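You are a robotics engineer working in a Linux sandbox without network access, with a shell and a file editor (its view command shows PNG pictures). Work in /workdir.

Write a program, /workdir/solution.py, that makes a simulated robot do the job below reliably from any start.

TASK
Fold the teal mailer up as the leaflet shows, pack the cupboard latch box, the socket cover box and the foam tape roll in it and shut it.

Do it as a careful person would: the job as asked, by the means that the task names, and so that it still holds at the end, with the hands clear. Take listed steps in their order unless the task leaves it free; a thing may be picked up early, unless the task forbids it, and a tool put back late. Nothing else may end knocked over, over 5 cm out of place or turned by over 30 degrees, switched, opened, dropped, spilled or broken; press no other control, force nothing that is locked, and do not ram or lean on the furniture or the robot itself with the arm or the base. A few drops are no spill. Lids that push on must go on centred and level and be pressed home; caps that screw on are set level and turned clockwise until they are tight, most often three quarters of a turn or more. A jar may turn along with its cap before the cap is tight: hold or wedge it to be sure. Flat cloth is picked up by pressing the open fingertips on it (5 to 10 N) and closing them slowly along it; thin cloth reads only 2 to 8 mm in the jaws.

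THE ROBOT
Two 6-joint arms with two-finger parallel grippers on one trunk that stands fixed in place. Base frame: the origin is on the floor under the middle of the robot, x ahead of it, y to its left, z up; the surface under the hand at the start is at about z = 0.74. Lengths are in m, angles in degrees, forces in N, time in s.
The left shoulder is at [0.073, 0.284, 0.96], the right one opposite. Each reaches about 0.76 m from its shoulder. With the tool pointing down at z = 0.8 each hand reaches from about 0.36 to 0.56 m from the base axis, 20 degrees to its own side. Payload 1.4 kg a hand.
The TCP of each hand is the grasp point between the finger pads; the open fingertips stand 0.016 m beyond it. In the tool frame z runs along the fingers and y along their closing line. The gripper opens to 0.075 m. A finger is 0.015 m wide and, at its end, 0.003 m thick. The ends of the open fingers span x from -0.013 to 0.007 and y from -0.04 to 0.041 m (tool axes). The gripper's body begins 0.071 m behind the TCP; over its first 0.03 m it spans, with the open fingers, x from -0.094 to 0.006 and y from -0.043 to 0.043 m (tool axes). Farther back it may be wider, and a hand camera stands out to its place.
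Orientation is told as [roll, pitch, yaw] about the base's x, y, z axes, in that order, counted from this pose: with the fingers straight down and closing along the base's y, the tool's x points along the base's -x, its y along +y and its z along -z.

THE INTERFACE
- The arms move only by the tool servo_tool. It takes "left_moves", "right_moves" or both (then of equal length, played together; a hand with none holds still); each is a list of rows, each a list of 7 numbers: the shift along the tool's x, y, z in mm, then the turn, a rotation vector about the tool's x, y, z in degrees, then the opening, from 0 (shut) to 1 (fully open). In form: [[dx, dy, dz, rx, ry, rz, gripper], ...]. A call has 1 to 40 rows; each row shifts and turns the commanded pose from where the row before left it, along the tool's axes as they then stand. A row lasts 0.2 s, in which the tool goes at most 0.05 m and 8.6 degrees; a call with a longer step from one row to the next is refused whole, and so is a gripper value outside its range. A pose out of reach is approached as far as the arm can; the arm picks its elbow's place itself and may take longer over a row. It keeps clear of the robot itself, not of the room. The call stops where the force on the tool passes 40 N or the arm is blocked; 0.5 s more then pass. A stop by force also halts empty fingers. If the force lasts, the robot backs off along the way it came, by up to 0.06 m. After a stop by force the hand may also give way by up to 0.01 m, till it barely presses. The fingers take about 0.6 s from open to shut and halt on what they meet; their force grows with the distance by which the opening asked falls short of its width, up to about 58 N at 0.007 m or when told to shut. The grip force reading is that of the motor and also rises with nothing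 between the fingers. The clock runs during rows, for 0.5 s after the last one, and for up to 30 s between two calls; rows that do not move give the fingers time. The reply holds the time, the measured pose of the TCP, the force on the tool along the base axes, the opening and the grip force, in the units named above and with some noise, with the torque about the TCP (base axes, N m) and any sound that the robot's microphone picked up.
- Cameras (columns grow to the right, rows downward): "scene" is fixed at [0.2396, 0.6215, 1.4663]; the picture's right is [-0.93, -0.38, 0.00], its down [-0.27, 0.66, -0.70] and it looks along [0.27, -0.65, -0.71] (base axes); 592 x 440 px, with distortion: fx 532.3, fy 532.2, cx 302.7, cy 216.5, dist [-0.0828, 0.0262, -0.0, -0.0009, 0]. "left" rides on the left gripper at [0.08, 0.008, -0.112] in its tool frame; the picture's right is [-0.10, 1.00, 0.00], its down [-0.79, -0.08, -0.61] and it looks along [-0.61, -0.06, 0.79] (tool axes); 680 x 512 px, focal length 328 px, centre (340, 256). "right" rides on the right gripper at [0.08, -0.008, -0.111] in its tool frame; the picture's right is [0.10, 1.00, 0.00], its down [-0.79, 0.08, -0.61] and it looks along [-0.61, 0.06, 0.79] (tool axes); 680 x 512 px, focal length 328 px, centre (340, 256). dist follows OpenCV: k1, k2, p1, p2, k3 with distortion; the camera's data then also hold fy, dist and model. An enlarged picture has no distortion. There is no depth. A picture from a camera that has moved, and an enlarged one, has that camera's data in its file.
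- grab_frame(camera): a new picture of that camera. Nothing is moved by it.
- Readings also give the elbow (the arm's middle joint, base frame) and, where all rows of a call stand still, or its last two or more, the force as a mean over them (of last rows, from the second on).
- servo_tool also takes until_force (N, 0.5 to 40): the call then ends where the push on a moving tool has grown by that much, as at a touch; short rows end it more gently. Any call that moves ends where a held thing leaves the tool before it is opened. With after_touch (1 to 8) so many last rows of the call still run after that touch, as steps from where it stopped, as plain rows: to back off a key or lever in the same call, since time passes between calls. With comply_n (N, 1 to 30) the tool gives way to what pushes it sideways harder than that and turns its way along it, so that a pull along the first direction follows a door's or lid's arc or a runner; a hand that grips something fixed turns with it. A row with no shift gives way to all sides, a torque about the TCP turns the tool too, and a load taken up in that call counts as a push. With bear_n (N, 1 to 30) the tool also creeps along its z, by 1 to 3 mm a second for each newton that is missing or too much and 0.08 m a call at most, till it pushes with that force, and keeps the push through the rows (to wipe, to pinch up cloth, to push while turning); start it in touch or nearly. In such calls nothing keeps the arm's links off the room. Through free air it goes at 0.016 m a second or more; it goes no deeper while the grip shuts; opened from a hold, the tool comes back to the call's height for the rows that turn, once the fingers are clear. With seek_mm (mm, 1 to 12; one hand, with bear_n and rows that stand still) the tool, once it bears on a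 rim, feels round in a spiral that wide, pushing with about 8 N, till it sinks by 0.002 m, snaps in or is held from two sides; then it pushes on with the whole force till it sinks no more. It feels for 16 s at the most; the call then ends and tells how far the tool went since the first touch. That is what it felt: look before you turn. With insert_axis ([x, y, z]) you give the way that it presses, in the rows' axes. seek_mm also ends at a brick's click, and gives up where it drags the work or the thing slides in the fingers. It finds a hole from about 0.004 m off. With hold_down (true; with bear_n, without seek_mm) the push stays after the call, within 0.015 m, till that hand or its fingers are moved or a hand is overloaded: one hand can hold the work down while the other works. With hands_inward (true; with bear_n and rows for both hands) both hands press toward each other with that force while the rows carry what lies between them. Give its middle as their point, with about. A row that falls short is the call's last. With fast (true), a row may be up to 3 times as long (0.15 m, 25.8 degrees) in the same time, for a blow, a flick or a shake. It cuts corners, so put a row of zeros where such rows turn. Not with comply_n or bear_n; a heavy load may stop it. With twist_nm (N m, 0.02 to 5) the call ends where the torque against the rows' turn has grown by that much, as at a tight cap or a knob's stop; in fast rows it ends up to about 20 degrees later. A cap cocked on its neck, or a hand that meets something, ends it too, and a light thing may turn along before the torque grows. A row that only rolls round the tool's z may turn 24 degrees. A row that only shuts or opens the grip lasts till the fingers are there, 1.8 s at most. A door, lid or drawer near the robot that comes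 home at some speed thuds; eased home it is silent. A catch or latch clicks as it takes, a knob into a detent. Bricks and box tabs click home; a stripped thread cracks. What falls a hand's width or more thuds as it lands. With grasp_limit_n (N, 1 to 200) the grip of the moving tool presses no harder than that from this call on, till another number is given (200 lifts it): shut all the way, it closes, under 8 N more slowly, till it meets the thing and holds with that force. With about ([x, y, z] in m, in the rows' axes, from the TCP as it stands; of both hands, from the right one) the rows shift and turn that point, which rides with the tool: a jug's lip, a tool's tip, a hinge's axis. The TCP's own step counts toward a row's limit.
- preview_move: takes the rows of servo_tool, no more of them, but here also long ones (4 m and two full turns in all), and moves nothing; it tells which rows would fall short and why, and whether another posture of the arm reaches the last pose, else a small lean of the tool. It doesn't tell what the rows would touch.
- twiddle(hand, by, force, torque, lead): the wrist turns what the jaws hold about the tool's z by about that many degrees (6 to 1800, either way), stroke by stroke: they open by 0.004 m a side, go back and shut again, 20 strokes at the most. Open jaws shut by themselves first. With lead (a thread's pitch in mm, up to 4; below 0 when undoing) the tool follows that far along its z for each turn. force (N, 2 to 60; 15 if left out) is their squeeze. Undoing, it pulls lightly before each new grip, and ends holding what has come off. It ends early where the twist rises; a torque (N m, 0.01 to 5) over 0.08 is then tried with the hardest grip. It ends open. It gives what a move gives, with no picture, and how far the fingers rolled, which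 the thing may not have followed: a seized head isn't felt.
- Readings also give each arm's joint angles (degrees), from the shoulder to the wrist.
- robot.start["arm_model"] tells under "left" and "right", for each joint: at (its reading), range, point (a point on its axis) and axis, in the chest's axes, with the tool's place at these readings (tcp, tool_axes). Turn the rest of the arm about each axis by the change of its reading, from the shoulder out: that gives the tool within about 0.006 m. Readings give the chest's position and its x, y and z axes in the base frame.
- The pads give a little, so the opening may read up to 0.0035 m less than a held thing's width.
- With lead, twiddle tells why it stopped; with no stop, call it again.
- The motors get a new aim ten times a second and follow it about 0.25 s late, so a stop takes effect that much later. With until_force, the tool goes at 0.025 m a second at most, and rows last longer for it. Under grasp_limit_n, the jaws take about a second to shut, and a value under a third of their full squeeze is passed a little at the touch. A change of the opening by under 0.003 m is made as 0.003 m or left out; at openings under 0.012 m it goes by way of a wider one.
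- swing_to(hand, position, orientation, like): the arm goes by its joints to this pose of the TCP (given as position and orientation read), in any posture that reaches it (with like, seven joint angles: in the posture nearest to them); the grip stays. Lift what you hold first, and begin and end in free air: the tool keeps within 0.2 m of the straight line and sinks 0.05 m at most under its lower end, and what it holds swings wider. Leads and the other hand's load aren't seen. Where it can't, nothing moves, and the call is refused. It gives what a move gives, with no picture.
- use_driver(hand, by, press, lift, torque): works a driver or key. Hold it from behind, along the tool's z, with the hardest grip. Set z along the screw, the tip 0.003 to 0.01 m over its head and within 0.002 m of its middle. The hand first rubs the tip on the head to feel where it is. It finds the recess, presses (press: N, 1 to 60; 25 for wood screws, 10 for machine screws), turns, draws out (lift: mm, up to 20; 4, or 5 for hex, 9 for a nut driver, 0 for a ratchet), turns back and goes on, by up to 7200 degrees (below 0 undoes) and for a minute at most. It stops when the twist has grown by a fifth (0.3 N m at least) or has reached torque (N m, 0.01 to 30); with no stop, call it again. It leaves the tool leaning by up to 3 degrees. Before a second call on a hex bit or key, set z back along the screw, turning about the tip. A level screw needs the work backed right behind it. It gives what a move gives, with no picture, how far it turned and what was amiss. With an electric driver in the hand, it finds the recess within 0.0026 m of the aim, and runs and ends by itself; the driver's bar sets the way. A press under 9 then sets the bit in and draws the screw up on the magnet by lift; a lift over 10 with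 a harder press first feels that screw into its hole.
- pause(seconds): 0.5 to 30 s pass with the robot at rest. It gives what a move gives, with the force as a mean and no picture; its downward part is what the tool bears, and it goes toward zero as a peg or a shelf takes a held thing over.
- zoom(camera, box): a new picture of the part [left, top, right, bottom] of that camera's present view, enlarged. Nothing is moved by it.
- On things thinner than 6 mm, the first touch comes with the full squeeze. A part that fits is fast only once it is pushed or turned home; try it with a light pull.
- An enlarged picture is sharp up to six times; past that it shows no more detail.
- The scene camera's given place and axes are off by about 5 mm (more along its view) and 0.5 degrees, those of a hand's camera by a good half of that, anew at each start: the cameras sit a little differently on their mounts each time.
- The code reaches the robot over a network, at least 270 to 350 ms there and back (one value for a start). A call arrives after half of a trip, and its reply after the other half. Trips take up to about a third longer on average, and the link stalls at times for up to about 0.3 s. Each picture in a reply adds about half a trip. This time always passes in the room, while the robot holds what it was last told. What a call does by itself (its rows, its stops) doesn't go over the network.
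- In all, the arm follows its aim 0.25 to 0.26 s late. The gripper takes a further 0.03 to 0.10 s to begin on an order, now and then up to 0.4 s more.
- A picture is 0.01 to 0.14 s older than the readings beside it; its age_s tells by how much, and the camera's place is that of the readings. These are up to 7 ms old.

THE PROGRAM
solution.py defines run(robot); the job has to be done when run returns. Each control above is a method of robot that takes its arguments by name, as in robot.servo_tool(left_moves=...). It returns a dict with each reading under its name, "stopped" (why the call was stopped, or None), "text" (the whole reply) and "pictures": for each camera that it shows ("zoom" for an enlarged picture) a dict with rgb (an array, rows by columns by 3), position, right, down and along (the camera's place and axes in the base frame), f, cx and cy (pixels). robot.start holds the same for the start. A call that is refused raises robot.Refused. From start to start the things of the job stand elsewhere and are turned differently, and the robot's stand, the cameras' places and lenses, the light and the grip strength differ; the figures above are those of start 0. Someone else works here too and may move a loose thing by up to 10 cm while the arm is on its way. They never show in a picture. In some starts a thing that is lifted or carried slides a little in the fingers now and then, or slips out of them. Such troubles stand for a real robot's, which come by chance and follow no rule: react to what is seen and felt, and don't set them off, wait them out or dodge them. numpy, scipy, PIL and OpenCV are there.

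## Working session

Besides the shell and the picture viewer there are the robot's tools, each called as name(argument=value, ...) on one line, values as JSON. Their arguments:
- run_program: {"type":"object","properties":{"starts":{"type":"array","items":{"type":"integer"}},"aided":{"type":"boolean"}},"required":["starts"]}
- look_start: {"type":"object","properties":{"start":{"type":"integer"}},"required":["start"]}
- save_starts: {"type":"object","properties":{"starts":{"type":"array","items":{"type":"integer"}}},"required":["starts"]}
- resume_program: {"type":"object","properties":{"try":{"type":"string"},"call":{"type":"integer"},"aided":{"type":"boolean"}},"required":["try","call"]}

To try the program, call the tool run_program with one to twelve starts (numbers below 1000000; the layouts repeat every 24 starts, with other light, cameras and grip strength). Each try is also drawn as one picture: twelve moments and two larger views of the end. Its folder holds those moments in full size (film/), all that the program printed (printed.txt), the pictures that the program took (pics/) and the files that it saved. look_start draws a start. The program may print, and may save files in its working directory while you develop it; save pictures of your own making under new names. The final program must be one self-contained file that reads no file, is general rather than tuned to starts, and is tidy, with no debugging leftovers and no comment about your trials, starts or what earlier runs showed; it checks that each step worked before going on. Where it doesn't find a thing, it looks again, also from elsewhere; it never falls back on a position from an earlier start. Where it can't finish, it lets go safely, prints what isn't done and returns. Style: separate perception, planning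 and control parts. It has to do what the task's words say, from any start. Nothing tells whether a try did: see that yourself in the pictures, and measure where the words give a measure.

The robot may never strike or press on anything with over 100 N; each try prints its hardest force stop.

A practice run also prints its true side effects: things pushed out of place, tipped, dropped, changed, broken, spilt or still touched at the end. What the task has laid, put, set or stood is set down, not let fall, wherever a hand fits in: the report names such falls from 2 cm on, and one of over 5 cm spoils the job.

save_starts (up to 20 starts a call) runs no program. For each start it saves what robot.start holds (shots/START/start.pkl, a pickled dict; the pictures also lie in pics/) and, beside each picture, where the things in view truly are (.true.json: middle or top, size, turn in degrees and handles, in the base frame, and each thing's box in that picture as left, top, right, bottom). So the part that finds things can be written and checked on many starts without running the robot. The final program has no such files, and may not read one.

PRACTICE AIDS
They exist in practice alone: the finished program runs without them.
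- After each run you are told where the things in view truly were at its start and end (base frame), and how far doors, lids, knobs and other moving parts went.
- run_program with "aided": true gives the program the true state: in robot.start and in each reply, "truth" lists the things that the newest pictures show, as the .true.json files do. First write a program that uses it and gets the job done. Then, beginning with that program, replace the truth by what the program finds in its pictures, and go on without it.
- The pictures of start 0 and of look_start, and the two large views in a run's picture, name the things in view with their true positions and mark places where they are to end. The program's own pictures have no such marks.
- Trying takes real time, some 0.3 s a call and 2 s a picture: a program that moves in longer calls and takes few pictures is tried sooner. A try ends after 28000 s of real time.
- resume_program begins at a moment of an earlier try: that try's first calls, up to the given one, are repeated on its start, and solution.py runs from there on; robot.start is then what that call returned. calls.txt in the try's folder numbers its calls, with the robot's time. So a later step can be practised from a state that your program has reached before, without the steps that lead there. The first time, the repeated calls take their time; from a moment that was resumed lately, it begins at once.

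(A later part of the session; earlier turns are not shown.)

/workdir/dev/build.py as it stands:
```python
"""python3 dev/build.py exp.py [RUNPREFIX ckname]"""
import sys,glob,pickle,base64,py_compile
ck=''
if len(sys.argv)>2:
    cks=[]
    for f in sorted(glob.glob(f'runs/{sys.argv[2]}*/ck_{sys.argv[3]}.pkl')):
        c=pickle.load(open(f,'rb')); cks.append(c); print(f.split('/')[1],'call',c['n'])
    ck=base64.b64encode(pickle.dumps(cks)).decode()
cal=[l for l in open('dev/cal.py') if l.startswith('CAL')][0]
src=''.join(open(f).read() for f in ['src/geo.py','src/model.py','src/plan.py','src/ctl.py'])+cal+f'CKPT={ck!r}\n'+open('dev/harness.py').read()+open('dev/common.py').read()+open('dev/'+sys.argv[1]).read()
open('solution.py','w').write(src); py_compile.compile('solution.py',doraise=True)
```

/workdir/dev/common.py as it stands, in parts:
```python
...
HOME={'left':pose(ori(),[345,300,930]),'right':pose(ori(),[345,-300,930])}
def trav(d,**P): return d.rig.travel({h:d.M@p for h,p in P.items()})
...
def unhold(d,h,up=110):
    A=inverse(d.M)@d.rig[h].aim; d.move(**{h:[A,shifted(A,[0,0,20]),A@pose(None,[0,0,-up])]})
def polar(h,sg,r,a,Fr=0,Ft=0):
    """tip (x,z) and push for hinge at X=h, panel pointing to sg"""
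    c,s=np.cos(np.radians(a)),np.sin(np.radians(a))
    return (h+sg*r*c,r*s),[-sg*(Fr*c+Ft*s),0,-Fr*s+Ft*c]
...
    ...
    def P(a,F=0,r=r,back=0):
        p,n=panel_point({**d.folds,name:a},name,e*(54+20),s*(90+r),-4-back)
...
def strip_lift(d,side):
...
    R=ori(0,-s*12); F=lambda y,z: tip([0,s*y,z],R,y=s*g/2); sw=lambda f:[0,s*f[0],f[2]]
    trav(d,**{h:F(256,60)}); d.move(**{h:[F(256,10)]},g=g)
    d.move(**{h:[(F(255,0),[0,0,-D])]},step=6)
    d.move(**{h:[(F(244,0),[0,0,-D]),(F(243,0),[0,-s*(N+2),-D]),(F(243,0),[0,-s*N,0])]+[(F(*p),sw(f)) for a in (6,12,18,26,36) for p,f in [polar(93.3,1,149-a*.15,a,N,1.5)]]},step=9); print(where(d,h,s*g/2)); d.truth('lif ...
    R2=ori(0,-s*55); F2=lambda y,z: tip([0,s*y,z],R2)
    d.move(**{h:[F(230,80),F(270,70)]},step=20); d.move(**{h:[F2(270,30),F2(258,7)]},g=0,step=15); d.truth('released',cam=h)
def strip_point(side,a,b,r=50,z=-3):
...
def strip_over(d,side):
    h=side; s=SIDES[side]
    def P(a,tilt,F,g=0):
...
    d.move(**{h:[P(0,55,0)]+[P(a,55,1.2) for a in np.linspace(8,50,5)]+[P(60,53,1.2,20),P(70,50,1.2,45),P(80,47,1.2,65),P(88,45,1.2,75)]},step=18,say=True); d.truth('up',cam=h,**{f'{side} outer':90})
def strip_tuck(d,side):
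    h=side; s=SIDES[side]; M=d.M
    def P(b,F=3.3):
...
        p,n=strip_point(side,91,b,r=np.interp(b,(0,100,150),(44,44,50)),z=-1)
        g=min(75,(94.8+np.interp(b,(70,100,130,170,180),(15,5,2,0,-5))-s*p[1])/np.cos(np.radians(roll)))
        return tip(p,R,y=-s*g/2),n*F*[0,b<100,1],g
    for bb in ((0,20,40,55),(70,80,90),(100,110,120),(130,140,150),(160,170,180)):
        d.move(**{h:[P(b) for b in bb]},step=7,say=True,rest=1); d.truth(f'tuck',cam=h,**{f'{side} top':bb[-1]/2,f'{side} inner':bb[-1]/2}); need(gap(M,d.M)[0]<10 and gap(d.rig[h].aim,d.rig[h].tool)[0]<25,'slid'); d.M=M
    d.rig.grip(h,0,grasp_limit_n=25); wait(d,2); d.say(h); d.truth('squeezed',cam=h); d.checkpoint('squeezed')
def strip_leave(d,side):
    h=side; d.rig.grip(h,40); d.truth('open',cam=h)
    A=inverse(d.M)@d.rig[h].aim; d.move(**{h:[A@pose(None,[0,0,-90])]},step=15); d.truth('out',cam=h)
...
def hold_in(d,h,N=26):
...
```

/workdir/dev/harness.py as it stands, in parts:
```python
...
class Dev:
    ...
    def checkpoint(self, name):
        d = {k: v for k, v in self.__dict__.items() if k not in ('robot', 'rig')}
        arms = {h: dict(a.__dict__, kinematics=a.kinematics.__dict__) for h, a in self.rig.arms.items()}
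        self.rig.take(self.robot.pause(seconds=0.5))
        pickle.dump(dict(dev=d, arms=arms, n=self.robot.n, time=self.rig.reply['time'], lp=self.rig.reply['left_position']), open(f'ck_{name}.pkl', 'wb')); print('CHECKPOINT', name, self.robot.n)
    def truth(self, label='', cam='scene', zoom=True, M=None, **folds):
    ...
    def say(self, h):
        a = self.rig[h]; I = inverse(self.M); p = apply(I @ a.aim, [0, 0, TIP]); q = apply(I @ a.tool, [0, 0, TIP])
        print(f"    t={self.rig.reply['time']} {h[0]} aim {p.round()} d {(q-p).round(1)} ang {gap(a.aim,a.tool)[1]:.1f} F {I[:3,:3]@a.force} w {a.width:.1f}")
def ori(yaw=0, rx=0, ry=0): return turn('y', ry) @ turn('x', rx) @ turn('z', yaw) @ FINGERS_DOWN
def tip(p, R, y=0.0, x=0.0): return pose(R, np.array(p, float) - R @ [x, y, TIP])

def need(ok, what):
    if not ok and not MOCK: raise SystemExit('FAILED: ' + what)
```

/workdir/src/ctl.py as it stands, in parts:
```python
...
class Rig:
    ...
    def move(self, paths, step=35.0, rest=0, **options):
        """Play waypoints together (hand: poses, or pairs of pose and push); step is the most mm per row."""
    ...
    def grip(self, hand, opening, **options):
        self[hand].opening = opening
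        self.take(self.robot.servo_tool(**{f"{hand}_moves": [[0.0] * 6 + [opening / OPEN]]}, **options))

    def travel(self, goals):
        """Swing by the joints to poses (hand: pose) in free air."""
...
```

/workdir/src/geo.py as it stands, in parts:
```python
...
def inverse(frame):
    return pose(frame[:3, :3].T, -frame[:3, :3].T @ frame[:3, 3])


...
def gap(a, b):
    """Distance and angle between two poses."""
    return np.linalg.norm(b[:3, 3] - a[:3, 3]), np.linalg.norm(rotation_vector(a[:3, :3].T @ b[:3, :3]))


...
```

```bash
cd /workdir; python3 - <<'E'
s=open('dev/common.py').read()
a=s.index("    for bb in ((0,20,40,55)"); b=s.index('def strip_leave')
s=s[:a]+'''    d.move(**{h:[P(b) for b in (0,20,40,55,70,80,90,100,110,120,130,140,150,160,170,180)]},step=7,say=True,rest=1); d.truth(f'tuck',cam=h,**{f'{side} top':90,f'{side} inner':90}); need(gap(M,d.M)[0]<10 and gap(d.rig[h].aim,d.rig[h].tool)[0]<25,'slid'); d.M=M
    rig=d.rig; rig.grip(h,0,grasp_limit_n=50); d.say(h)
    A=inverse(d.M)@rig[h].tool
    for lim,N in ((14,26),(10,26)):
        d.move(**{h:[(A,[0,0,-N])]},grasp_limit_n=lim,rest=4,say=True); d.truth(f'{lim} {N}',cam=h)
    d.move(**{h:[inverse(d.M)@rig[h].tool]},grasp_limit_n=200)
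'''+s[b:]
s=s.replace("for a in (6,12,18,26,36) for p,f in [polar(93.3,1,149-a*.15,a,N,1.5)]]},step=9)","for a in (5,10,15,20,25) for p,f in [polar(93.3,1,149-a*.3,a,N,1.5)]]},step=9,rest=10)").replace("F(230,80),F(270,70)]","F(245,50),F(270,50)]")
open('dev/common.py','w').write(s)
E
cat > dev/e1.py <<'E'
def run(robot):
    d=Dev(robot); rig=d.rig
    rig.travel({'right':HOME['right']}); unhold(d,'left'); rig.travel({'left':HOME['left']})
    hold_in(d,'right'); trav(d,left=tip([-60,200,70],ori(0,-60)))
    ear(d,'left','front'); ear(d,'left','back'); d.checkpoint('lears')
    strip_lift(d,'left'); strip_over(d,'left'); strip_tuck(d,'left'); strip_leave(d,'left'); rig.travel({'left':HOME['left']}); d.checkpoint('tray')
E
python3 dev/build.py e1.py 047 rolled; python3 dev/mock.py 047 rolled 2>&1| grep '??\|rror'
```

```text
047_start10 call 194
   ?? t=465 {'lbodyz': -40}
   ?? t=526 {'arms': 148}
   ?? t=527 {'arms': 148}
   ?? t=531 {'arms': 148, 'lxmin': 168}
   ?? t=533 {'arms': 148, 'lxmin': 168}
   ?? t=536 {'lxmin': 168, 'lbodyz': -14}
   ?? t=537 {'lxmin': 168, 'lbodyz': -18}
   ?? t=539 {'lxmin': 151, 'lbodyz': -3}
   ?? t=542 {'lxmin': 175}
```

```bash
cd /workdir; ls; ls src dev; wc -l src/*.py dev/*.py; cat dev/e1.py
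```

```text
__pycache__
dev
pics
runs
shots
solution.py
src
start0
dev:
a.png
b.png
build.py
build.sh
cal.py
calfit.py
calib_fit.pkl
common.py
e1.py
e2.py
e3.py
exp1.py
exp2.py
exp3.py
exp4.py
harness.py
lib0.py
lib1.py
m.py
mkcal.py
mock.py
model0.py
ortho.py
ortho_raw.png
p.sh
parts.py
pnp.py
selfcol.pkl
survey.py
survey0.png
survey1.png
survey2.png
survey2.py
survey3.png
t.py

src:
ctl.py
geo.py
model.py
plan.py
  100 src/ctl.py
  126 src/geo.py
   55 src/model.py
  136 src/plan.py
   11 dev/build.py
    2 dev/cal.py
   40 dev/calfit.py
  134 dev/common.py
    6 dev/e1.py
   13 dev/e2.py
    5 dev/e3.py
   38 dev/exp1.py
   36 dev/exp2.py
   25 dev/exp3.py
   14 dev/exp4.py
   80 dev/harness.py
  132 dev/lib0.py
   40 dev/lib1.py
   18 dev/m.py
   26 dev/mkcal.py
   75 dev/mock.py
   52 dev/model0.py
   28 dev/ortho.py
   19 dev/parts.py
   68 dev/pnp.py
   20 dev/survey.py
   20 dev/survey2.py
    8 dev/t.py
 1327 total
def run(robot):
    d=Dev(robot); rig=d.rig
    rig.travel({'right':HOME['right']}); unhold(d,'left'); rig.travel({'left':HOME['left']})
    hold_in(d,'right'); trav(d,left=tip([-60,200,70],ori(0,-60)))
    ear(d,'left','front'); ear(d,'left','back'); d.checkpoint('lears')
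    strip_lift(d,'left'); strip_over(d,'left'); strip_tuck(d,'left'); strip_leave(d,'left'); rig.travel({'left':HOME['left']}); d.checkpoint('tray')
```

```bash
cd /workdir; cat dev/common.py
```

```text
def arc(r, a0, a1, n=None):
    """points (u, z): u measured outward from the hinge"""
    n = n or max(2, int(abs(a1-a0)/8)+1)
    return [(r*np.cos(a), 1.5+r*np.sin(a)) for a in np.radians(np.linspace(a0, a1, n))]
HOME={'left':pose(ori(),[345,300,930]),'right':pose(ori(),[345,-300,930])}
def trav(d,**P): return d.rig.travel({h:d.M@p for h,p in P.items()})
def where(d,h,y=0): return apply(inverse(d.M)@d.rig[h].tool,[0,y,TIP])
def hold(d,h,p,R,N=16,say=False):
    d.rig[h].opening=0; trav(d,**{h:tip([*p,15],R)@pose(None,[0,0,-105])})
    d.move(**{h:[tip([*p,15],R)]},g=0)
    d.move(**{h:[tip([*p,2],R),(tip([*p,2],R),[0,0,-N])]},step=5,say=say)
def unhold(d,h,up=110):
    A=inverse(d.M)@d.rig[h].aim; d.move(**{h:[A,shifted(A,[0,0,20]),A@pose(None,[0,0,-up])]})
def polar(h,sg,r,a,Fr=0,Ft=0):
    """tip (x,z) and push for hinge at X=h, panel pointing to sg"""
    c,s=np.cos(np.radians(a)),np.sin(np.radians(a))
    return (h+sg*r*c,r*s),[-sg*(Fr*c+Ft*s),0,-Fr*s+Ft*c]
def force(d,h): return inverse(d.M)[:3,:3]@d.rig[h].force
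def wait(d,s): d.rig.take(d.robot.pause(seconds=s))
def front_wall(d):
    rig=d.rig
    H=ori(-90,-15,28); hold(d,'left',(12,25),H,24); HP=lambda n,N=24:(tip([12,25,2],H),[-n,0,-N])
    g=40; rig['right'].opening=g; D=5; N=16
    R=ori(-90,0,-14); F=lambda x,z: tip([x,30,z],R,y=-g/2)
    trav(d,right=F(-138,60)); d.move(right=[F(-138,10)],g=g)
    d.move(right=[(F(-137,0),[0,0,-D])],step=6)
    d.move(right=[(F(-126,0),[0,0,-D]),(F(-124,0),[N/2,0,-D]),(F(-121,0),[N,0,-D]),(F(-121,0),[N,0,0])]+[(F(*p),f) for a in (10,18,26,36) for p,f in [polar(-54,-1,67,a,N,min(5,.27*a)+1.5)]],left=[HP(0),HP(0),HP(9)],step=6); print(where(d,'right',-g/2))
    R2=ori(-90,0,-35); F2=lambda x,z: tip([x,30,z],R2,y=-g/2)
    d.move(right=[F(-113,36),F(-140,30),F2(-142,15),F2(-140,2)],left=HP(0,18),step=12); d.truth('released',front=9); need(d.folds['front']>3,'lift')
    d.move(right=[F2(-120,2)]+[(F2(*p),f) for b in (12,30,45,60) for p,f in [polar(-54,-1,60,b,0,min(3,.2*b))]]+[F2(*polar(-54,-1,60,40)[0]),F2(-135,40)],step=10); d.truth('hooked',front=30)
    R3=ori(-90,0,-48); F3=lambda x,z: tip([x,25,z],R3)
    d.move(right=[F3(-140,30),F3(-135,10)],g=0,step=12)
    d.move(right=[(F3(*p),f) for b in np.linspace(10,130,9) for p,f in [polar(-54,-1,58,b,0,min(3.5,.1*b))]],step=12); wait(d,7)
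    d.move(right=[F3(*polar(-54,-1,60,b)[0]) for b in (110,90,65)]+[F3(-120,70),F3(-110,130)],step=18)
    unhold(d,'left'); rig.travel({'left':HOME['left']}); d.truth('front',front=77)

def back_wall(d):
    rig=d.rig
    hold(d,'right',(-18,15),ori(-90,-10,-20),20); d.truth('held')
    g=40; rig['left'].opening=g; N=7; D=5
    R=ori(-90,0,12); F=lambda x,z,R=R,g=g: tip([x,10,z],R,y=g/2)
    trav(d,left=F(310,60)); d.move(left=[F(310,10)],g=g)
    d.move(left=[(F(309,0),[0,0,-D])],step=6)
    d.move(left=[(F(298,0),[0,0,-D]),(F(297,0),[-N-2,0,-D]),(F(297,0),[-N,0,0])]+[(F(*p),f) for a in (5,10,15,20,29) for p,f in [polar(54,1,241-a*.3,a,N,1.5)]],step=9); print(where(d,'left',g/2))
    R2=ori(-90,0,55); F2=lambda x,z: tip([x,10,z],R2)
    d.move(left=[F(270,105),F(320,90)],step=20); d.move(left=[F2(320,30),F2(312,7)],g=0,step=15); d.truth('released',lid=7)
    d.move(left=[F2(290,7)]+[(F2(*p),f) for a in (5,15,25,35,45,55,68) for p,f in [polar(54,1,226-a*.15,a,0,1)]],step=20); d.truth('',back=55,lid=23)
    d.move(left=[(F2(110,160),[-1.3,0,0]),(F2(88,105),[-2,0,0]),(F2(66,60),[-3.5,0,0])]+[(F2(*p),f) for a in (92,110) for p,f in [polar(54,1,58,a,0,3.5)]],step=14); print(where(d,'left')); wait(d,7); d.truth('',back=106,lid=9)
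    R3=ori(-90,0,70); F3=lambda x,z: tip([x,10,z],R3)
    d.move(left=[F3(60,55),F3(105,45)],step=14); unhold(d,'right'); d.truth('back',back=60)
def squeeze(d):
    RR,RL=ori(-90,0,-70),ori(-90,0,70); Fr=lambda x,z: tip([x,10,z],RR); Fl=lambda x,z: tip([x,10,z],RL)
    d.move(right=[tip([-110,10,110],ori(-90,0,-45)),Fr(-100,65),Fr(*polar(-54,-1,58,74)[0])])
    for aa in ((60,70),(85,),(100,115),(130,)):
        d.move(right=[(Fr(*p),f) for a in aa for p,f in [polar(-54,-1,58,77+(a-60)*53/70,0,min(3.5,(a-60)*.07))]],left=[(Fl(*p),f) for a in aa for p,f in [polar(54,1,58,a,0,min(3.5,(a-60)*.07))]],step=10)
        print(where(d,'right'),where(d,'left'),end=''); M=d.M; d.truth('',front=aa[-1],back=aa[-1]); d.M=M
    wait(d,7)
    d.move(right=[Fr(*polar(-54,-1,58,a)[0]) for a in (110,90,70)]+[Fr(-110,50)],left=[Fl(*polar(54,1,58,a)[0]) for a in (110,90,70)]+[Fl(120,50)],step=12); d.truth('walls',front=78,back=78)
def panel_point(folds,name,x,y,z=0):
    F=panel_frames(folds)[name]; return apply(F,[x,y,z]),F[:3,2]
def carry(d,goal,hands=HANDS):
    rig=d.rig
    for _ in range(3):
        if gap(d.M,goal)[0]<8 and gap(d.M,goal)[1]<4: return
        best=None
        for h in hands:
            for yaw in (-90,90):
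                G=tip(panel_point(d.folds,'front',-54-42,-28*np.sign(yaw),1.5)[0],ori(yaw,0,d.folds['front']-90))
                n=0
                while n<=20 and posture_for(rig[h],between(d.M,goal,n/20)@G) is not None: n+=1
                if best is None or n>best[0]: best=(n,h,G)
        n,h,G=best; end=between(d.M,goal,(n-1)/20); print('carry',h,n)
        up=G@pose(None,[0,0,-65]); rig[h].opening=45; trav(d,**{h:shifted(up,[0,0,15])}); d.move(**{h:[up,G]},step=15); rig.grip(h,0,grasp_limit_n=15); print('w',rig[h].width)
        rig.move({h:[between(d.M,end,s)@shifted(G,[0,0,3 if s<1 else 0]) for s in np.linspace(0,1,12)]},step=15); d.M=end
        rig.grip(h,40); d.move(**{h:[up]},step=15); d.truth('carried',cam=h); print('  wanted',end[:2,3],heading(end))
def ear(d,side,which,top=147,r=41):
    h=side; s=SIDES[side]; e=-1 if which=='front' else 1; name=f'{side} {which} ear'
    def P(a,F=0,r=r,back=0):
        p,n=panel_point({**d.folds,name:a},name,e*(54+20),s*(90+r),-4-back)
        yaw=np.interp(a,(0,90,145),(10,15,22) if e<0 else (3,18,35))
        p[2]=np.interp(a,(30,90,147),(19,24,20)); return (tip(p,turn('z',s*yaw)@ori(0,-s*62)),n*F)
    S=P(0,back=25 if e<0 else 14)[0]; d.rig[h].opening=0
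    d.move(**{h:[shifted(S,[0,s*55,25]),S]},step=25)
    d.move(**{h:[P(a,min(2.7,a*.15)) for a in np.linspace(0,top,11)]},step=10,say=True); wait(d,7); d.truth('held',cam=h,**{name:top})
    d.move(**{h:[P(a) for a in (top-20,top-40,85)]+[shifted(P(70)[0],[0,s*30,5]),shifted(P(70)[0],[0,s*70,25])]},step=15); d.truth(name,cam=h,**{name:85})
def strip_lift(d,side):
    h=side; s=SIDES[side]; rig=d.rig; g=40; N=6; D=5; rig[h].opening=g
    R=ori(0,-s*12); F=lambda y,z: tip([0,s*y,z],R,y=s*g/2); sw=lambda f:[0,s*f[0],f[2]]
    trav(d,**{h:F(256,60)}); d.move(**{h:[F(256,10)]},g=g)
    d.move(**{h:[(F(255,0),[0,0,-D])]},step=6)
    d.move(**{h:[(F(244,0),[0,0,-D]),(F(243,0),[0,-s*(N+2),-D]),(F(243,0),[0,-s*N,0])]+[(F(*p),sw(f)) for a in (5,10,15,20,25) for p,f in [polar(93.3,1,149-a*.3,a,N,1.5)]]},step=9,rest=10); print(where(d,h,s*g/2)); d.truth('lifted',cam=h)
    R2=ori(0,-s*55); F2=lambda y,z: tip([0,s*y,z],R2)
    d.move(**{h:[F(245,50),F(270,50)]},step=20); d.move(**{h:[F2(270,30),F2(258,7)]},g=0,step=15); d.truth('released',cam=h)
def strip_point(side,a,b,r=50,z=-3):
    return panel_point({f'{side} outer':a,f'{side} top':b/2,f'{side} inner':b/2},f'{side} inner',0,SIDES[side]*(173.2+r),z)
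def strip_over(d,side):
    h=side; s=SIDES[side]
    def P(a,tilt,F,g=0):
        p,n=strip_point(side,a,0,r=45); return tip(p+[0,0,max(0,7-p[2])],turn('x',-s*tilt)@ori(0,0,-a/6),y=-s*g/2),n*F,g
    d.move(**{h:[P(0,55,0)]+[P(a,55,1.2) for a in np.linspace(8,50,5)]+[P(60,53,1.2,20),P(70,50,1.2,45),P(80,47,1.2,65),P(88,45,1.2,75)]},step=18,say=True); d.truth('up',cam=h,**{f'{side} outer':90})
def strip_tuck(d,side):
    h=side; s=SIDES[side]; M=d.M
    def P(b,F=3.3):
        roll=np.interp(b,(0,40,90,120,150,175),(45,42,32,18,8,0)); R=turn('x',-s*roll)@ori(0,0,-np.interp(b,(0,90),(15,33)))
        p,n=strip_point(side,91,b,r=np.interp(b,(0,100,150),(44,44,50)),z=-1)
        g=min(75,(94.8+np.interp(b,(70,100,130,170,180),(15,5,2,0,-5))-s*p[1])/np.cos(np.radians(roll)))
        return tip(p,R,y=-s*g/2),n*F*[0,b<100,1],g
    d.move(**{h:[P(b) for b in (0,20,40,55,70,80,90,100,110,120,130,140,150,160,170,180)]},step=7,say=True,rest=1); d.truth(f'tuck',cam=h,**{f'{side} top':90,f'{side} inner':90}); need(gap(M,d.M)[0]<10 and gap(d.rig[h].aim,d.rig[h].tool)[0]<25,'slid'); d.M=M
    rig=d.rig; rig.grip(h,0,grasp_limit_n=50); d.say(h)
    A=inverse(d.M)@rig[h].tool
    for lim,N in ((14,26),(10,26)):
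        d.move(**{h:[(A,[0,0,-N])]},grasp_limit_n=lim,rest=4,say=True); d.truth(f'{lim} {N}',cam=h)
    d.move(**{h:[inverse(d.M)@rig[h].tool]},grasp_limit_n=200)
def strip_leave(d,side):
    h=side; d.rig.grip(h,40); d.truth('open',cam=h)
    A=inverse(d.M)@d.rig[h].aim; d.move(**{h:[A@pose(None,[0,0,-90])]},step=15); d.truth('out',cam=h)
def straighten(d,side):
    h=side; s=SIDES[side]
    F=lambda x,y,z,f=0:(tip([x,s*y,z],turn('z',s*15)@ori(0,-s*62)),[f,0,0])
    d.move(**{h:[F(60,175,110),F(122,175,130),F(122,125,130)]},step=25); d.move(**{h:[F(52,125,132,-.5)]},step=10,say=True,rest=2); d.truth('straight',cam=h,back=92)
    d.move(**{h:[F(80,125,130),F(80,175,130),F(-90,135,50),F(-90,84,42)]},step=18); d.move(**{h:[F(-65,84,42,1.5)]},step=7,say=True,rest=2); d.truth('straight',cam=h,front=92,back=85)
    d.move(**{h:[F(-85,84,42),F(-85,135,50)]},step=12); d.truth('straightened',cam=h,front=85)
def hold_in(d,h,N=26):
    s=SIDES[h]; hold(d,h,(7,s*38),turn('x',-8*s)@ori(0,0,-31),N)
def overfold(d,which,top=152):
    W={'right':(-54,-1,ori(-90,0,-70)),'left':(54,1,ori(-90,0,70))}; h='right' if which=='front' else 'left'; o='left' if h=='right' else 'right'
    def P(h,a,Ft=0,r=58,down=0):
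        x0,sg,R=W[h]; p,f=polar(x0,sg,r,a,0,Ft); return tip([p[0],10,p[1]],R),np.array(f)+[0,0,-down]
    d.move(**{k:[P(k,a,min(3.5,(a-60)*.07)) for a in (70,85,100,115,128)] for k in W},step=10)
    d.move(**{h:[P(h,128,2,down=3)],o:[P(o,a,0,r) for a,r in ((110,58),(90,50),(70,40),(45,40))]},step=12)
    for a in (140,top): 
        d.move(**{h:[P(h,a,2,down=5+(a-128)*.25)]},step=5,say=True,rest=2); M=d.M; d.truth(which,**{which:a}); d.M=M
    wait(d,8); d.say(h)
    d.move(**{h:[P(h,130,1)]+[P(h,a) for a in (110,90,70)],o:[P(o,45,0,40),P(o,60,0,50)]},step=12); d.truth('over',cam=h,**{which:90})
```

```bash
cd /workdir; cat src/geo.py src/model.py src/plan.py src/ctl.py
```

```text
import cv2
import numpy as np
from scipy.optimize import least_squares
from scipy.spatial.transform import Rotation

# ======================================================================= geometry
# Lengths are in mm and angles in degrees; poses are 4x4 matrices.

HANDS = ("left", "right")
TABLE_Z = 740.0
FINGERS_DOWN = np.diag([-1.0, 1.0, -1.0])


def unit(v):
    v = np.asarray(v, float)
    return v / np.linalg.norm(v)


def wrap(angle):
    return (angle + 180.0) % 360.0 - 180.0


def turn(axis, angle):
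    """Rotation matrix about an axis, given as a vector or as "x", "y" or "z"."""
    axis = np.eye(3)["xyz".index(axis)] if isinstance(axis, str) else unit(axis)
    return cv2.Rodrigues(axis * np.radians(angle))[0]


def pose(rotation=None, position=(0, 0, 0)):
    out = np.eye(4)
    if rotation is not None:
        out[:3, :3] = rotation
    out[:3, 3] = position
    return out


def about(point, axis, angle):
    """Rigid motion that turns about the line through a point."""
    rotation = turn(axis, angle)
    return pose(rotation, np.asarray(point, float) - rotation @ point)


def inverse(frame):
    return pose(frame[:3, :3].T, -frame[:3, :3].T @ frame[:3, 3])


def apply(frame, points):
    return np.asarray(points, float) @ frame[:3, :3].T + frame[:3, 3]


def shifted(frame, shift):
    return pose(frame[:3, :3], frame[:3, 3] + shift)


def rotation_vector(rotation):
    return np.degrees(Rotation.from_matrix(rotation).as_rotvec())


def twist(six):
    """Pose from a shift and a rotation vector."""
    return pose(cv2.Rodrigues(np.radians(np.array(six[3:6], float)))[0], six[:3])


def on_table(x, y, yaw):
    return pose(turn("z", yaw), (x, y, TABLE_Z))


def heading(frame):
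    return np.degrees(np.arctan2(frame[1, 0], frame[0, 0]))


def between(a, b, share):
    step = rotation_vector(a[:3, :3].T @ b[:3, :3]) * share
    return pose(a[:3, :3] @ twist([0, 0, 0, *step])[:3, :3], a[:3, 3] + share * (b[:3, 3] - a[:3, 3]))


def gap(a, b):
    """Distance and angle between two poses."""
    return np.linalg.norm(b[:3, 3] - a[:3, 3]), np.linalg.norm(rotation_vector(a[:3, :3].T @ b[:3, :3]))


def orthonormal(columns):
    u, _, v = np.linalg.svd(np.array(columns, float).T)
    return u @ v


class Kinematics:
    """One arm's six turning joints, from the model that the robot gives."""

    USED = [0, 1, 3, 4, 5, 6]

    def __init__(self, start, hand):
        model = start["arm_model"][hand]
        chest = pose(orthonormal(start["chest axes"]), 1000 * np.array(start["chest position"]))
        self.zero = np.array(model["at"])[self.USED]
        self.limits = np.array(model["range"])[self.USED]
        self.points = apply(chest, 1000 * np.array(model["point"])[self.USED])
        self.axes = np.array([chest[:3, :3] @ unit(a) for a in np.array(model["axis"])[self.USED]])
        self.tool = chest @ pose(orthonormal(model["tool_axes"]), 1000 * np.array(model["tcp"]))

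    def chain(self, angles):
        """The tool's pose, and a point and the axis of each joint."""
        frame, points, axes = np.eye(4), [], []
        for point, axis, angle in zip(self.points, self.axes, np.radians(angles - self.zero)):
            points.append(frame[:3, :3] @ point + frame[:3, 3])
            axes.append(frame[:3, :3] @ axis)
            rotation = cv2.Rodrigues(axis * angle)[0]
            frame = frame @ pose(rotation, point - rotation @ point)
        return frame @ self.tool, np.array(points), np.array(axes)

    def forward(self, angles):
        return self.chain(angles)[0]

    def solve(self, goal, guess):
        """Joint angles for a tool pose, and by how many mm they miss it."""
        angles, weight = np.array(guess, float), np.array([1, 1, 1, 200, 200, 200.0])
        for _ in range(40):
            tool, points, axes = self.chain(angles)
            error = np.r_[goal[:3, 3] - tool[:3, 3], cv2.Rodrigues(goal[:3, :3] @ tool[:3, :3].T)[0].ravel()] * weight
            if np.linalg.norm(error) < 0.05:
                break
            jacobian = np.vstack([np.cross(axes, tool[:3, 3] - points).T, axes.T]) * weight[:, None]
            step = np.degrees(np.linalg.solve(jacobian.T @ jacobian + 10 * np.eye(6), jacobian.T @ error))
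            angles = np.clip(angles + step * min(1, 25 / np.abs(step).max()), *self.limits.T)
        return angles, np.linalg.norm(error)


# ======================================================================= the mailer
# Its frame: origin on the table under the middle of the base, X toward the lid, Y to the left.

CARD = 3.0
HALF_X = 54.0       # hinges of the front and back walls
HALF_Y = 93.3       # hinges of the outer side walls
WALL = 73.0         # height of the walls
LID = 104.6
FLAP = 66.4
STRIP_END = 244.0   # free edge of an inner wall on the flat blank
SIDES = {"left": 1, "right": -1}


def mirrored(half):
    return half + [(x, -y) for x, y in half[::-1]]


def cut_panels():
    """name: (parent, a point on the hinge, direction away from it, outline) on the flat blank."""
    notch = [(-126.5 + 11 * np.sin(a), 11 * np.cos(a)) for a in np.radians([60, 30, 0])]
    panels = {
        "base": (None, (0, 0), (1, 0), mirrored([(-54, 90.3), (-53, 93.3), (53, 93.3), (54, 90.3)])),
        "front": ("base", (-54, 0), (-1, 0), [(-115.5, 0)] + mirrored(notch + [(-126.5, 90.3), (-54, 90.3)])),
        "back": ("base", (54, 0), (1, 0), mirrored([(54, 90.3), (127, 90.3)])),
        "lid": ("back", (127, 0), (1, 0), mirrored([(127, 82.2), (231.6, 82.2)])),
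        "flap": ("lid", (231.6, 0), (1, 0),
                 mirrored([(231.6, 77.5), (276, 77.5), (284.4, 75.8), (291.5, 71), (296.3, 64), (298, 55.5)])),
    }
    ear = [(57.3, 90), (57.3, 136.8), (61.3, 140.8), (109.3, 140.8), (123.3, 116.5), (124.7, 90)]
    wing = [(129.3, 82.2), (132.7, 97), (140.7, 113.8), (155, 129.5), (174, 145.8), (202.7, 145.8), (224.7, 82.2)]
    for side, sign in SIDES.items():
        for name, parent, hinge, outline in (
            ("front ear", "front", 90, [(-x, y) for x, y in ear]),
            ("back ear", "back", 90, ear),
            ("outer", "base", 93.3, [(-54, 93.3), (-55.5, 97), (-55.5, 166.3), (55.5, 166.3), (55.5, 97), (54, 93.3)]),
            ("top", f"{side} outer", 166.3, [(-51.3, 166.3), (-51.3, 173.2), (51.3, 173.2), (51.3, 166.3)]),
            ("inner", f"{side} top", 173.2, [(-51.3, 173.2), (-48.3, 243.8), (48.3, 243.8), (51.3, 173.2)]),
            ("wing", "lid", 82.2, wing),
        ):
            panels[f"{side} {name}"] = (parent, (0, sign * hinge), (0, sign), [(x, sign * y) for x, y in outline])
    return panels


PANELS = cut_panels()


def panel_frames(folds):
    """For each panel, the motion that takes it from the flat blank to where the folds put it."""
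    frames = {"base": np.eye(4)}
    for name, (parent, hinge, away, _) in PANELS.items():
        if parent:
            frames[name] = frames[parent] @ about((*hinge, CARD / 2), (away[1], -away[0], 0), folds.get(name, 0.0))
    return frames


# ======================================================================= planning

OPEN = 75.0         # full opening of a gripper
TIP = 16.0          # the fingertips stand this far beyond the TCP
FRICTION_CENTRE = np.array([57.0, 0.0])
FRICTION_RADIUS = 150.0
STAND_FRONT = 165.0  # the robot's own stand reaches nearly this far forward


def lean(yaw=0.0, roll=0.0, pitch=0.0):
    """Fingers down and turned by yaw; then roll > 0 points them toward +Y, pitch > 0 toward +X."""
    return turn("y", -pitch) @ turn("x", roll) @ turn("z", yaw) @ FINGERS_DOWN


def fingertip(point, rotation, across=0.0):
    """Tool pose that puts the fingertips (or the one that far across the closing line) at a point."""
    return pose(rotation, np.asarray(point, float) - rotation @ [0, across, TIP])


def posture_for(arm, goal):
    """Joint angles that reach a pose well within the limits and clear of the stand, or None."""
    kinematics = arm.kinematics
    out = goal[:2, 3] - 150 * goal[:2, 2] - kinematics.points[0, :2]
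    guess = np.array([np.degrees(np.arctan2(out[1], out[0])) * kinematics.axes[0, 2], 30, 90, 55, 90, 0])
    seen = kinematics.forward(guess)[:3, :3].T @ goal[:3, 0]
    sense = kinematics.axes[5] @ kinematics.tool[:3, 2]
    guess[5] = np.clip(sense * np.degrees(np.arctan2(seen[1], seen[0])), -110, 110)
    angles, miss = kinematics.solve(goal, guess)
    slack = np.minimum(angles - arm.offsets - kinematics.limits[:, 0], kinematics.limits[:, 1] - angles + arm.offsets)
    corners = apply(goal, [(95, 0, -111), (6, 45, -90), (6, -45, -90), (-94, 45, -90), (-94, -45, -90), (-44, 0, -190)])
    if miss > 0.5 or slack.min() < 3 or not 25 < angles[2] < 155 or corners[:, 0].min() < STAND_FRONT:
        return None
    return angles


def blank_distance_map():
    mask = np.full((900, 900), 255, np.uint8)
    for panel in PANELS.values():
        cv2.fillPoly(mask, [np.int32(np.array(panel[3]) + 450)], 0)
    return cv2.distanceTransform(mask, cv2.DIST_L2, 3)


BLANK_DISTANCE = blank_distance_map()


def spin(vectors, degrees):
    """Plane vectors as complex numbers, turned."""
    return vectors * np.exp(1j * np.radians(degrees))


def blank_clearance(centres, yaws, obstacles):
    """Least distance of obstacle points from the flat blank, for many places of it (complex numbers)."""
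    local = spin(obstacles - centres[..., None], -yaws[..., None])
    columns, rows = (np.clip(part + 450, 0, 899).astype(int) for part in (local.real, local.imag))
    return BLANK_DISTANCE[rows, columns].min(-1)


def push_menu():
    """Pushes on the blank's edges: point, inward normal, and the pole and angle of the turn that follows."""
    spots = [(-126.5 + 1j * y, 1) for y in (30, 60, 82)] + [(298 + 1j * y, -1) for y in (5, 42)]
    spots += [(x + 1j * y, -1j) for x, y in ((-90, 141), (85, 141), (2, 244), (188, 146), (260, 77.5))]
    spots += [(s * x + 1j * y, -s) for s in (1, -1) for x, y in ((51, 190), (49, 226))]
    spots += [(np.conj(point), np.conj(normal)) for point, normal in spots]
    centre, menu = complex(*FRICTION_CENTRE), []
    for point, normal in spots:
        for slant in (-18, 0, 18):
            force = spin(normal, slant)
            rate = (np.conj(point - centre) * force).imag / FRICTION_RADIUS ** 2 + 1e-7
            pole = centre + 1j * force / rate
            for length in (20, 40, 65, 95, 130, 170, 220):
                if length < 100 or abs(rate) > 0.003:
                    menu.append((point, normal, pole, np.degrees(np.sign(rate) * length / abs(point - pole))))
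    point, normal, pole, angle = np.array(menu).T
    return point, normal, pole, angle.real


PUSHES = push_menu()


def push_poses(hand, arm, place, index):
    """Tool poses for one push of the menu, from above the run-up to its end; None if out of reach."""
    point, normal, pole, angle = (column[index] for column in PUSHES)
    stages = [place @ about((pole.real, pole.imag, 0), "z", a) for a in np.linspace(0, angle, 7)]
    facing = np.degrees(np.angle(normal)) + 180
    for slant in (0, 45, -45, 90, -90):
        rotation = lean(facing + slant)
        poses = [stage @ fingertip((p.real, p.imag, z), rotation)
                 for stage, p, z in [(stages[0], point - 22 * normal, 40), (stages[0], point - 22 * normal, 0)]
                 + [(stage, point - 4 * normal, 0) for stage in stages]]
        if all(posture_for(arm, poses[k]) is not None for k in (-1, 0, 5)):
            return poses
    return None


def plan_push(arms, place, cost_of, table_edge, obstacles):
    """First push (hand, tool poses, expected place) of a short series that lowers cost_of(centres, yaws) the most."""
    point, normal, pole, angle = PUSHES
    shoulders = {hand: complex(*arm.kinematics.points[0, :2]) for hand, arm in arms.items()}

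    def expand(centres, yaws):
        centres, yaws = centres[:, None], yaws[:, None]
        poles, usable, price = centres + spin(pole, yaws), dict.fromkeys(shoulders, True), 0.0
        for share in (0.0, 0.5, 1.0):
            now, yaw = poles + spin(centres - poles, share * angle), yaws + share * angle
            finger = now + spin(point, yaw)
            way = 1j * np.sign(angle) * (finger - poles) / np.abs(finger - poles)
            for hand, shoulder in shoulders.items():
                out = finger - shoulder
                # a fingertip that slides straight away from its shoulder digs into the table
                usable[hand] &= (np.abs(np.abs(out) - 355) < 115) & ((way * np.conj(out)).real < 0.8 * np.abs(out))
                usable[hand] &= (finger.real > max(215, table_edge + 25)) & (finger.imag * SIDES[hand] > -130)
            if share:
                price += np.maximum(0, 25 - blank_clearance(now, yaw, obstacles)) * 2
                price += np.maximum(0, max(table_edge + 55, 300) - (now + spin(complex(*FRICTION_CENTRE), yaw)).real) * 3
        price += 8 + np.where(usable["left"] | usable["right"], 0, 1e4)
        return now, yaw, price, usable

    centres, yaws, paid, usable = (part[0] if isinstance(part, np.ndarray) else part for part in
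                                   expand(np.array([complex(*place[:2, 3])]), np.array([heading(place)])))
    first = np.arange(len(paid))
    best = paid + cost_of(centres, yaws)
    for _ in range(3):
        keep = np.argsort(paid + cost_of(centres, yaws))
        keep = keep[np.sort(np.unique(np.round(centres[keep] / 12) + 1e3 * np.round(yaws[keep] / 6), return_index=True)[1])][:90]
        centres, yaws, price, _ = expand(centres[keep], yaws[keep])
        paid, first = (paid[keep, None] + price).ravel(), np.repeat(first[keep], len(angle))
        centres, yaws = centres.ravel(), yaws.ravel()
        np.minimum.at(best, first, paid + cost_of(centres, yaws))
    for index in np.argsort(best)[:40]:
        for hand in sorted(arms, key=lambda hand: abs(complex(*apply(place, (point[index].real, point[index].imag, 0))[:2]) - shoulders[hand])):
            poses = push_poses(hand, arms[hand], place, index) if usable[hand][0, index] else None
            if poses:
                return hand, poses, place @ about((pole[index].real, pole[index].imag, 0), "z", angle[index])
    return None


# ======================================================================= control

STIFFNESS = np.array([80, 80, 80, 10, 10, 10.0])  # of the joints, N m per radian


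class Arm:
    """What is known of one arm. 'Read' poses are the motors', the others are corrected."""

    def __init__(self, start, hand):
        self.hand = hand
        self.kinematics = Kinematics(start, hand)
        self.offsets = np.zeros(6)
        self.mount = np.eye(4)
        self.opening = OPEN
        self.update(start)
        self.resync()

    def update(self, reply):
        rotation = Rotation.from_euler("xyz", reply[f"{self.hand}_orientation"], degrees=True).as_matrix()
        self.read = pose(rotation @ FINGERS_DOWN, 1000 * np.array(reply[f"{self.hand}_position"]))
        guess = np.array(reply[f"{self.hand}_joint angles"])[Kinematics.USED]
        self.angles = self.kinematics.solve(self.read, guess)[0]
        self.width = 1000 * reply[f"{self.hand}_width"]
        self.force = np.array(reply[f"{self.hand}_wrist_force"])

    @property
    def tool(self):
        return self.kinematics.forward(self.angles + self.offsets)

    def resync(self):
        """Take the place where the arm has got to as its command."""
        self.command, self.aim, self.posture, self.push = self.read, self.tool, self.angles, np.zeros(3)

    def row_to(self, goal, push):
        """The servo row that takes the tool to a corrected pose, with its tips pushing with a force."""
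        angles, miss = self.kinematics.solve(goal, self.posture + self.offsets)
        if miss > 8: raise RuntimeError(f'IK short {self.hand} {miss:.0f} {angles.round()} at {goal[:3,3].round()}')
        self.posture, self.aim, self.push = angles - self.offsets, goal, push
        _, points, axes = self.kinematics.chain(angles)
        torques = np.cross(axes, apply(goal, (0, 0, TIP)) - points) @ push / 1000
        self.sent = self.posture + np.degrees(torques / STIFFNESS)
        command = self.kinematics.forward(self.sent)
        step, self.command = inverse(self.command) @ command, command
        return [*map(float, step[:3, 3]), *map(float, rotation_vector(step[:3, :3])), float(self.opening / OPEN)]


class Rig:
    """Both arms, moved along paths of corrected poses."""

    def __init__(self, robot):
        self.robot = robot
        self.arms = {hand: Arm(robot.start, hand) for hand in HANDS}
        self.reply = robot.start

    def __getitem__(self, hand):
        return self.arms[hand]

    def take(self, reply):
        self.reply = reply
        for arm in self.arms.values():
            arm.update(reply)

    def move(self, paths, step=35.0, rest=0, **options):
        """Play waypoints together (hand: poses, or pairs of pose and push); step is the most mm per row."""
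        paths = {hand: [point if isinstance(point, tuple) else (point, np.zeros(3))
                        for point in (path if isinstance(path, list) else [path])] for hand, path in paths.items()}
        rows = {hand: [] for hand in paths}
        for index in range(max(map(len, paths.values()))):
            legs = {hand: (self[hand].aim, self[hand].push, self[hand].opening, *(*path[min(index, len(path) - 1)], self[hand].opening)[:3]) for hand, path in paths.items()}
            count = int(np.ceil(max(max(1, gap(a, b)[0] / step, gap(a, b)[1] / 7.5, np.linalg.norm(g - f) / 2)
                                    for a, f, _, b, g, _ in legs.values())))
            for hand, (a, f, v, b, g, w) in legs.items():
                for share in np.linspace(0, 1, count + 1)[1:]:
                    self[hand].opening = v + share * (w - v)
                    rows[hand].append(self[hand].row_to(between(a, b, share), f + share * (g - f)))
        for hand in rows:
            rows[hand] += [[0.0] * 6 + rows[hand][-1][6:]] * rest
        for first in range(0, len(next(iter(rows.values()))), 40):
            self.take(self.robot.servo_tool(**{f"{hand}_moves": part[first:first + 40] for hand, part in rows.items()}, **options))
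            if self.reply["stopped"]:
                print('STOPPED', self.reply["stopped"])
                for hand in rows:
                    self[hand].resync()
                return False
        return True

    def grip(self, hand, opening, **options):
        self[hand].opening = opening
        self.take(self.robot.servo_tool(**{f"{hand}_moves": [[0.0] * 6 + [opening / OPEN]]}, **options))

    def travel(self, goals):
        """Swing by the joints to poses (hand: pose) in free air."""
        ends = {hand: posture_for(self[hand], goal) for hand, goal in goals.items()}
        if any(angles is None for angles in ends.values()): raise RuntimeError(f'travel: out of reach {[(h,g[:3,3].round()) for h,g in goals.items() if ends[h] is None]}')
        starts = {hand: self[hand].posture + self[hand].offsets for hand in goals}
        count = int(max(np.abs(ends[hand] - starts[hand]).max() for hand in goals) / 6) + 1
        return self.move({hand: [self[hand].kinematics.forward(angles) for angles in
                                 np.linspace(starts[hand], ends[hand], count + 1)[1:]] for hand in goals}, step=45)
```

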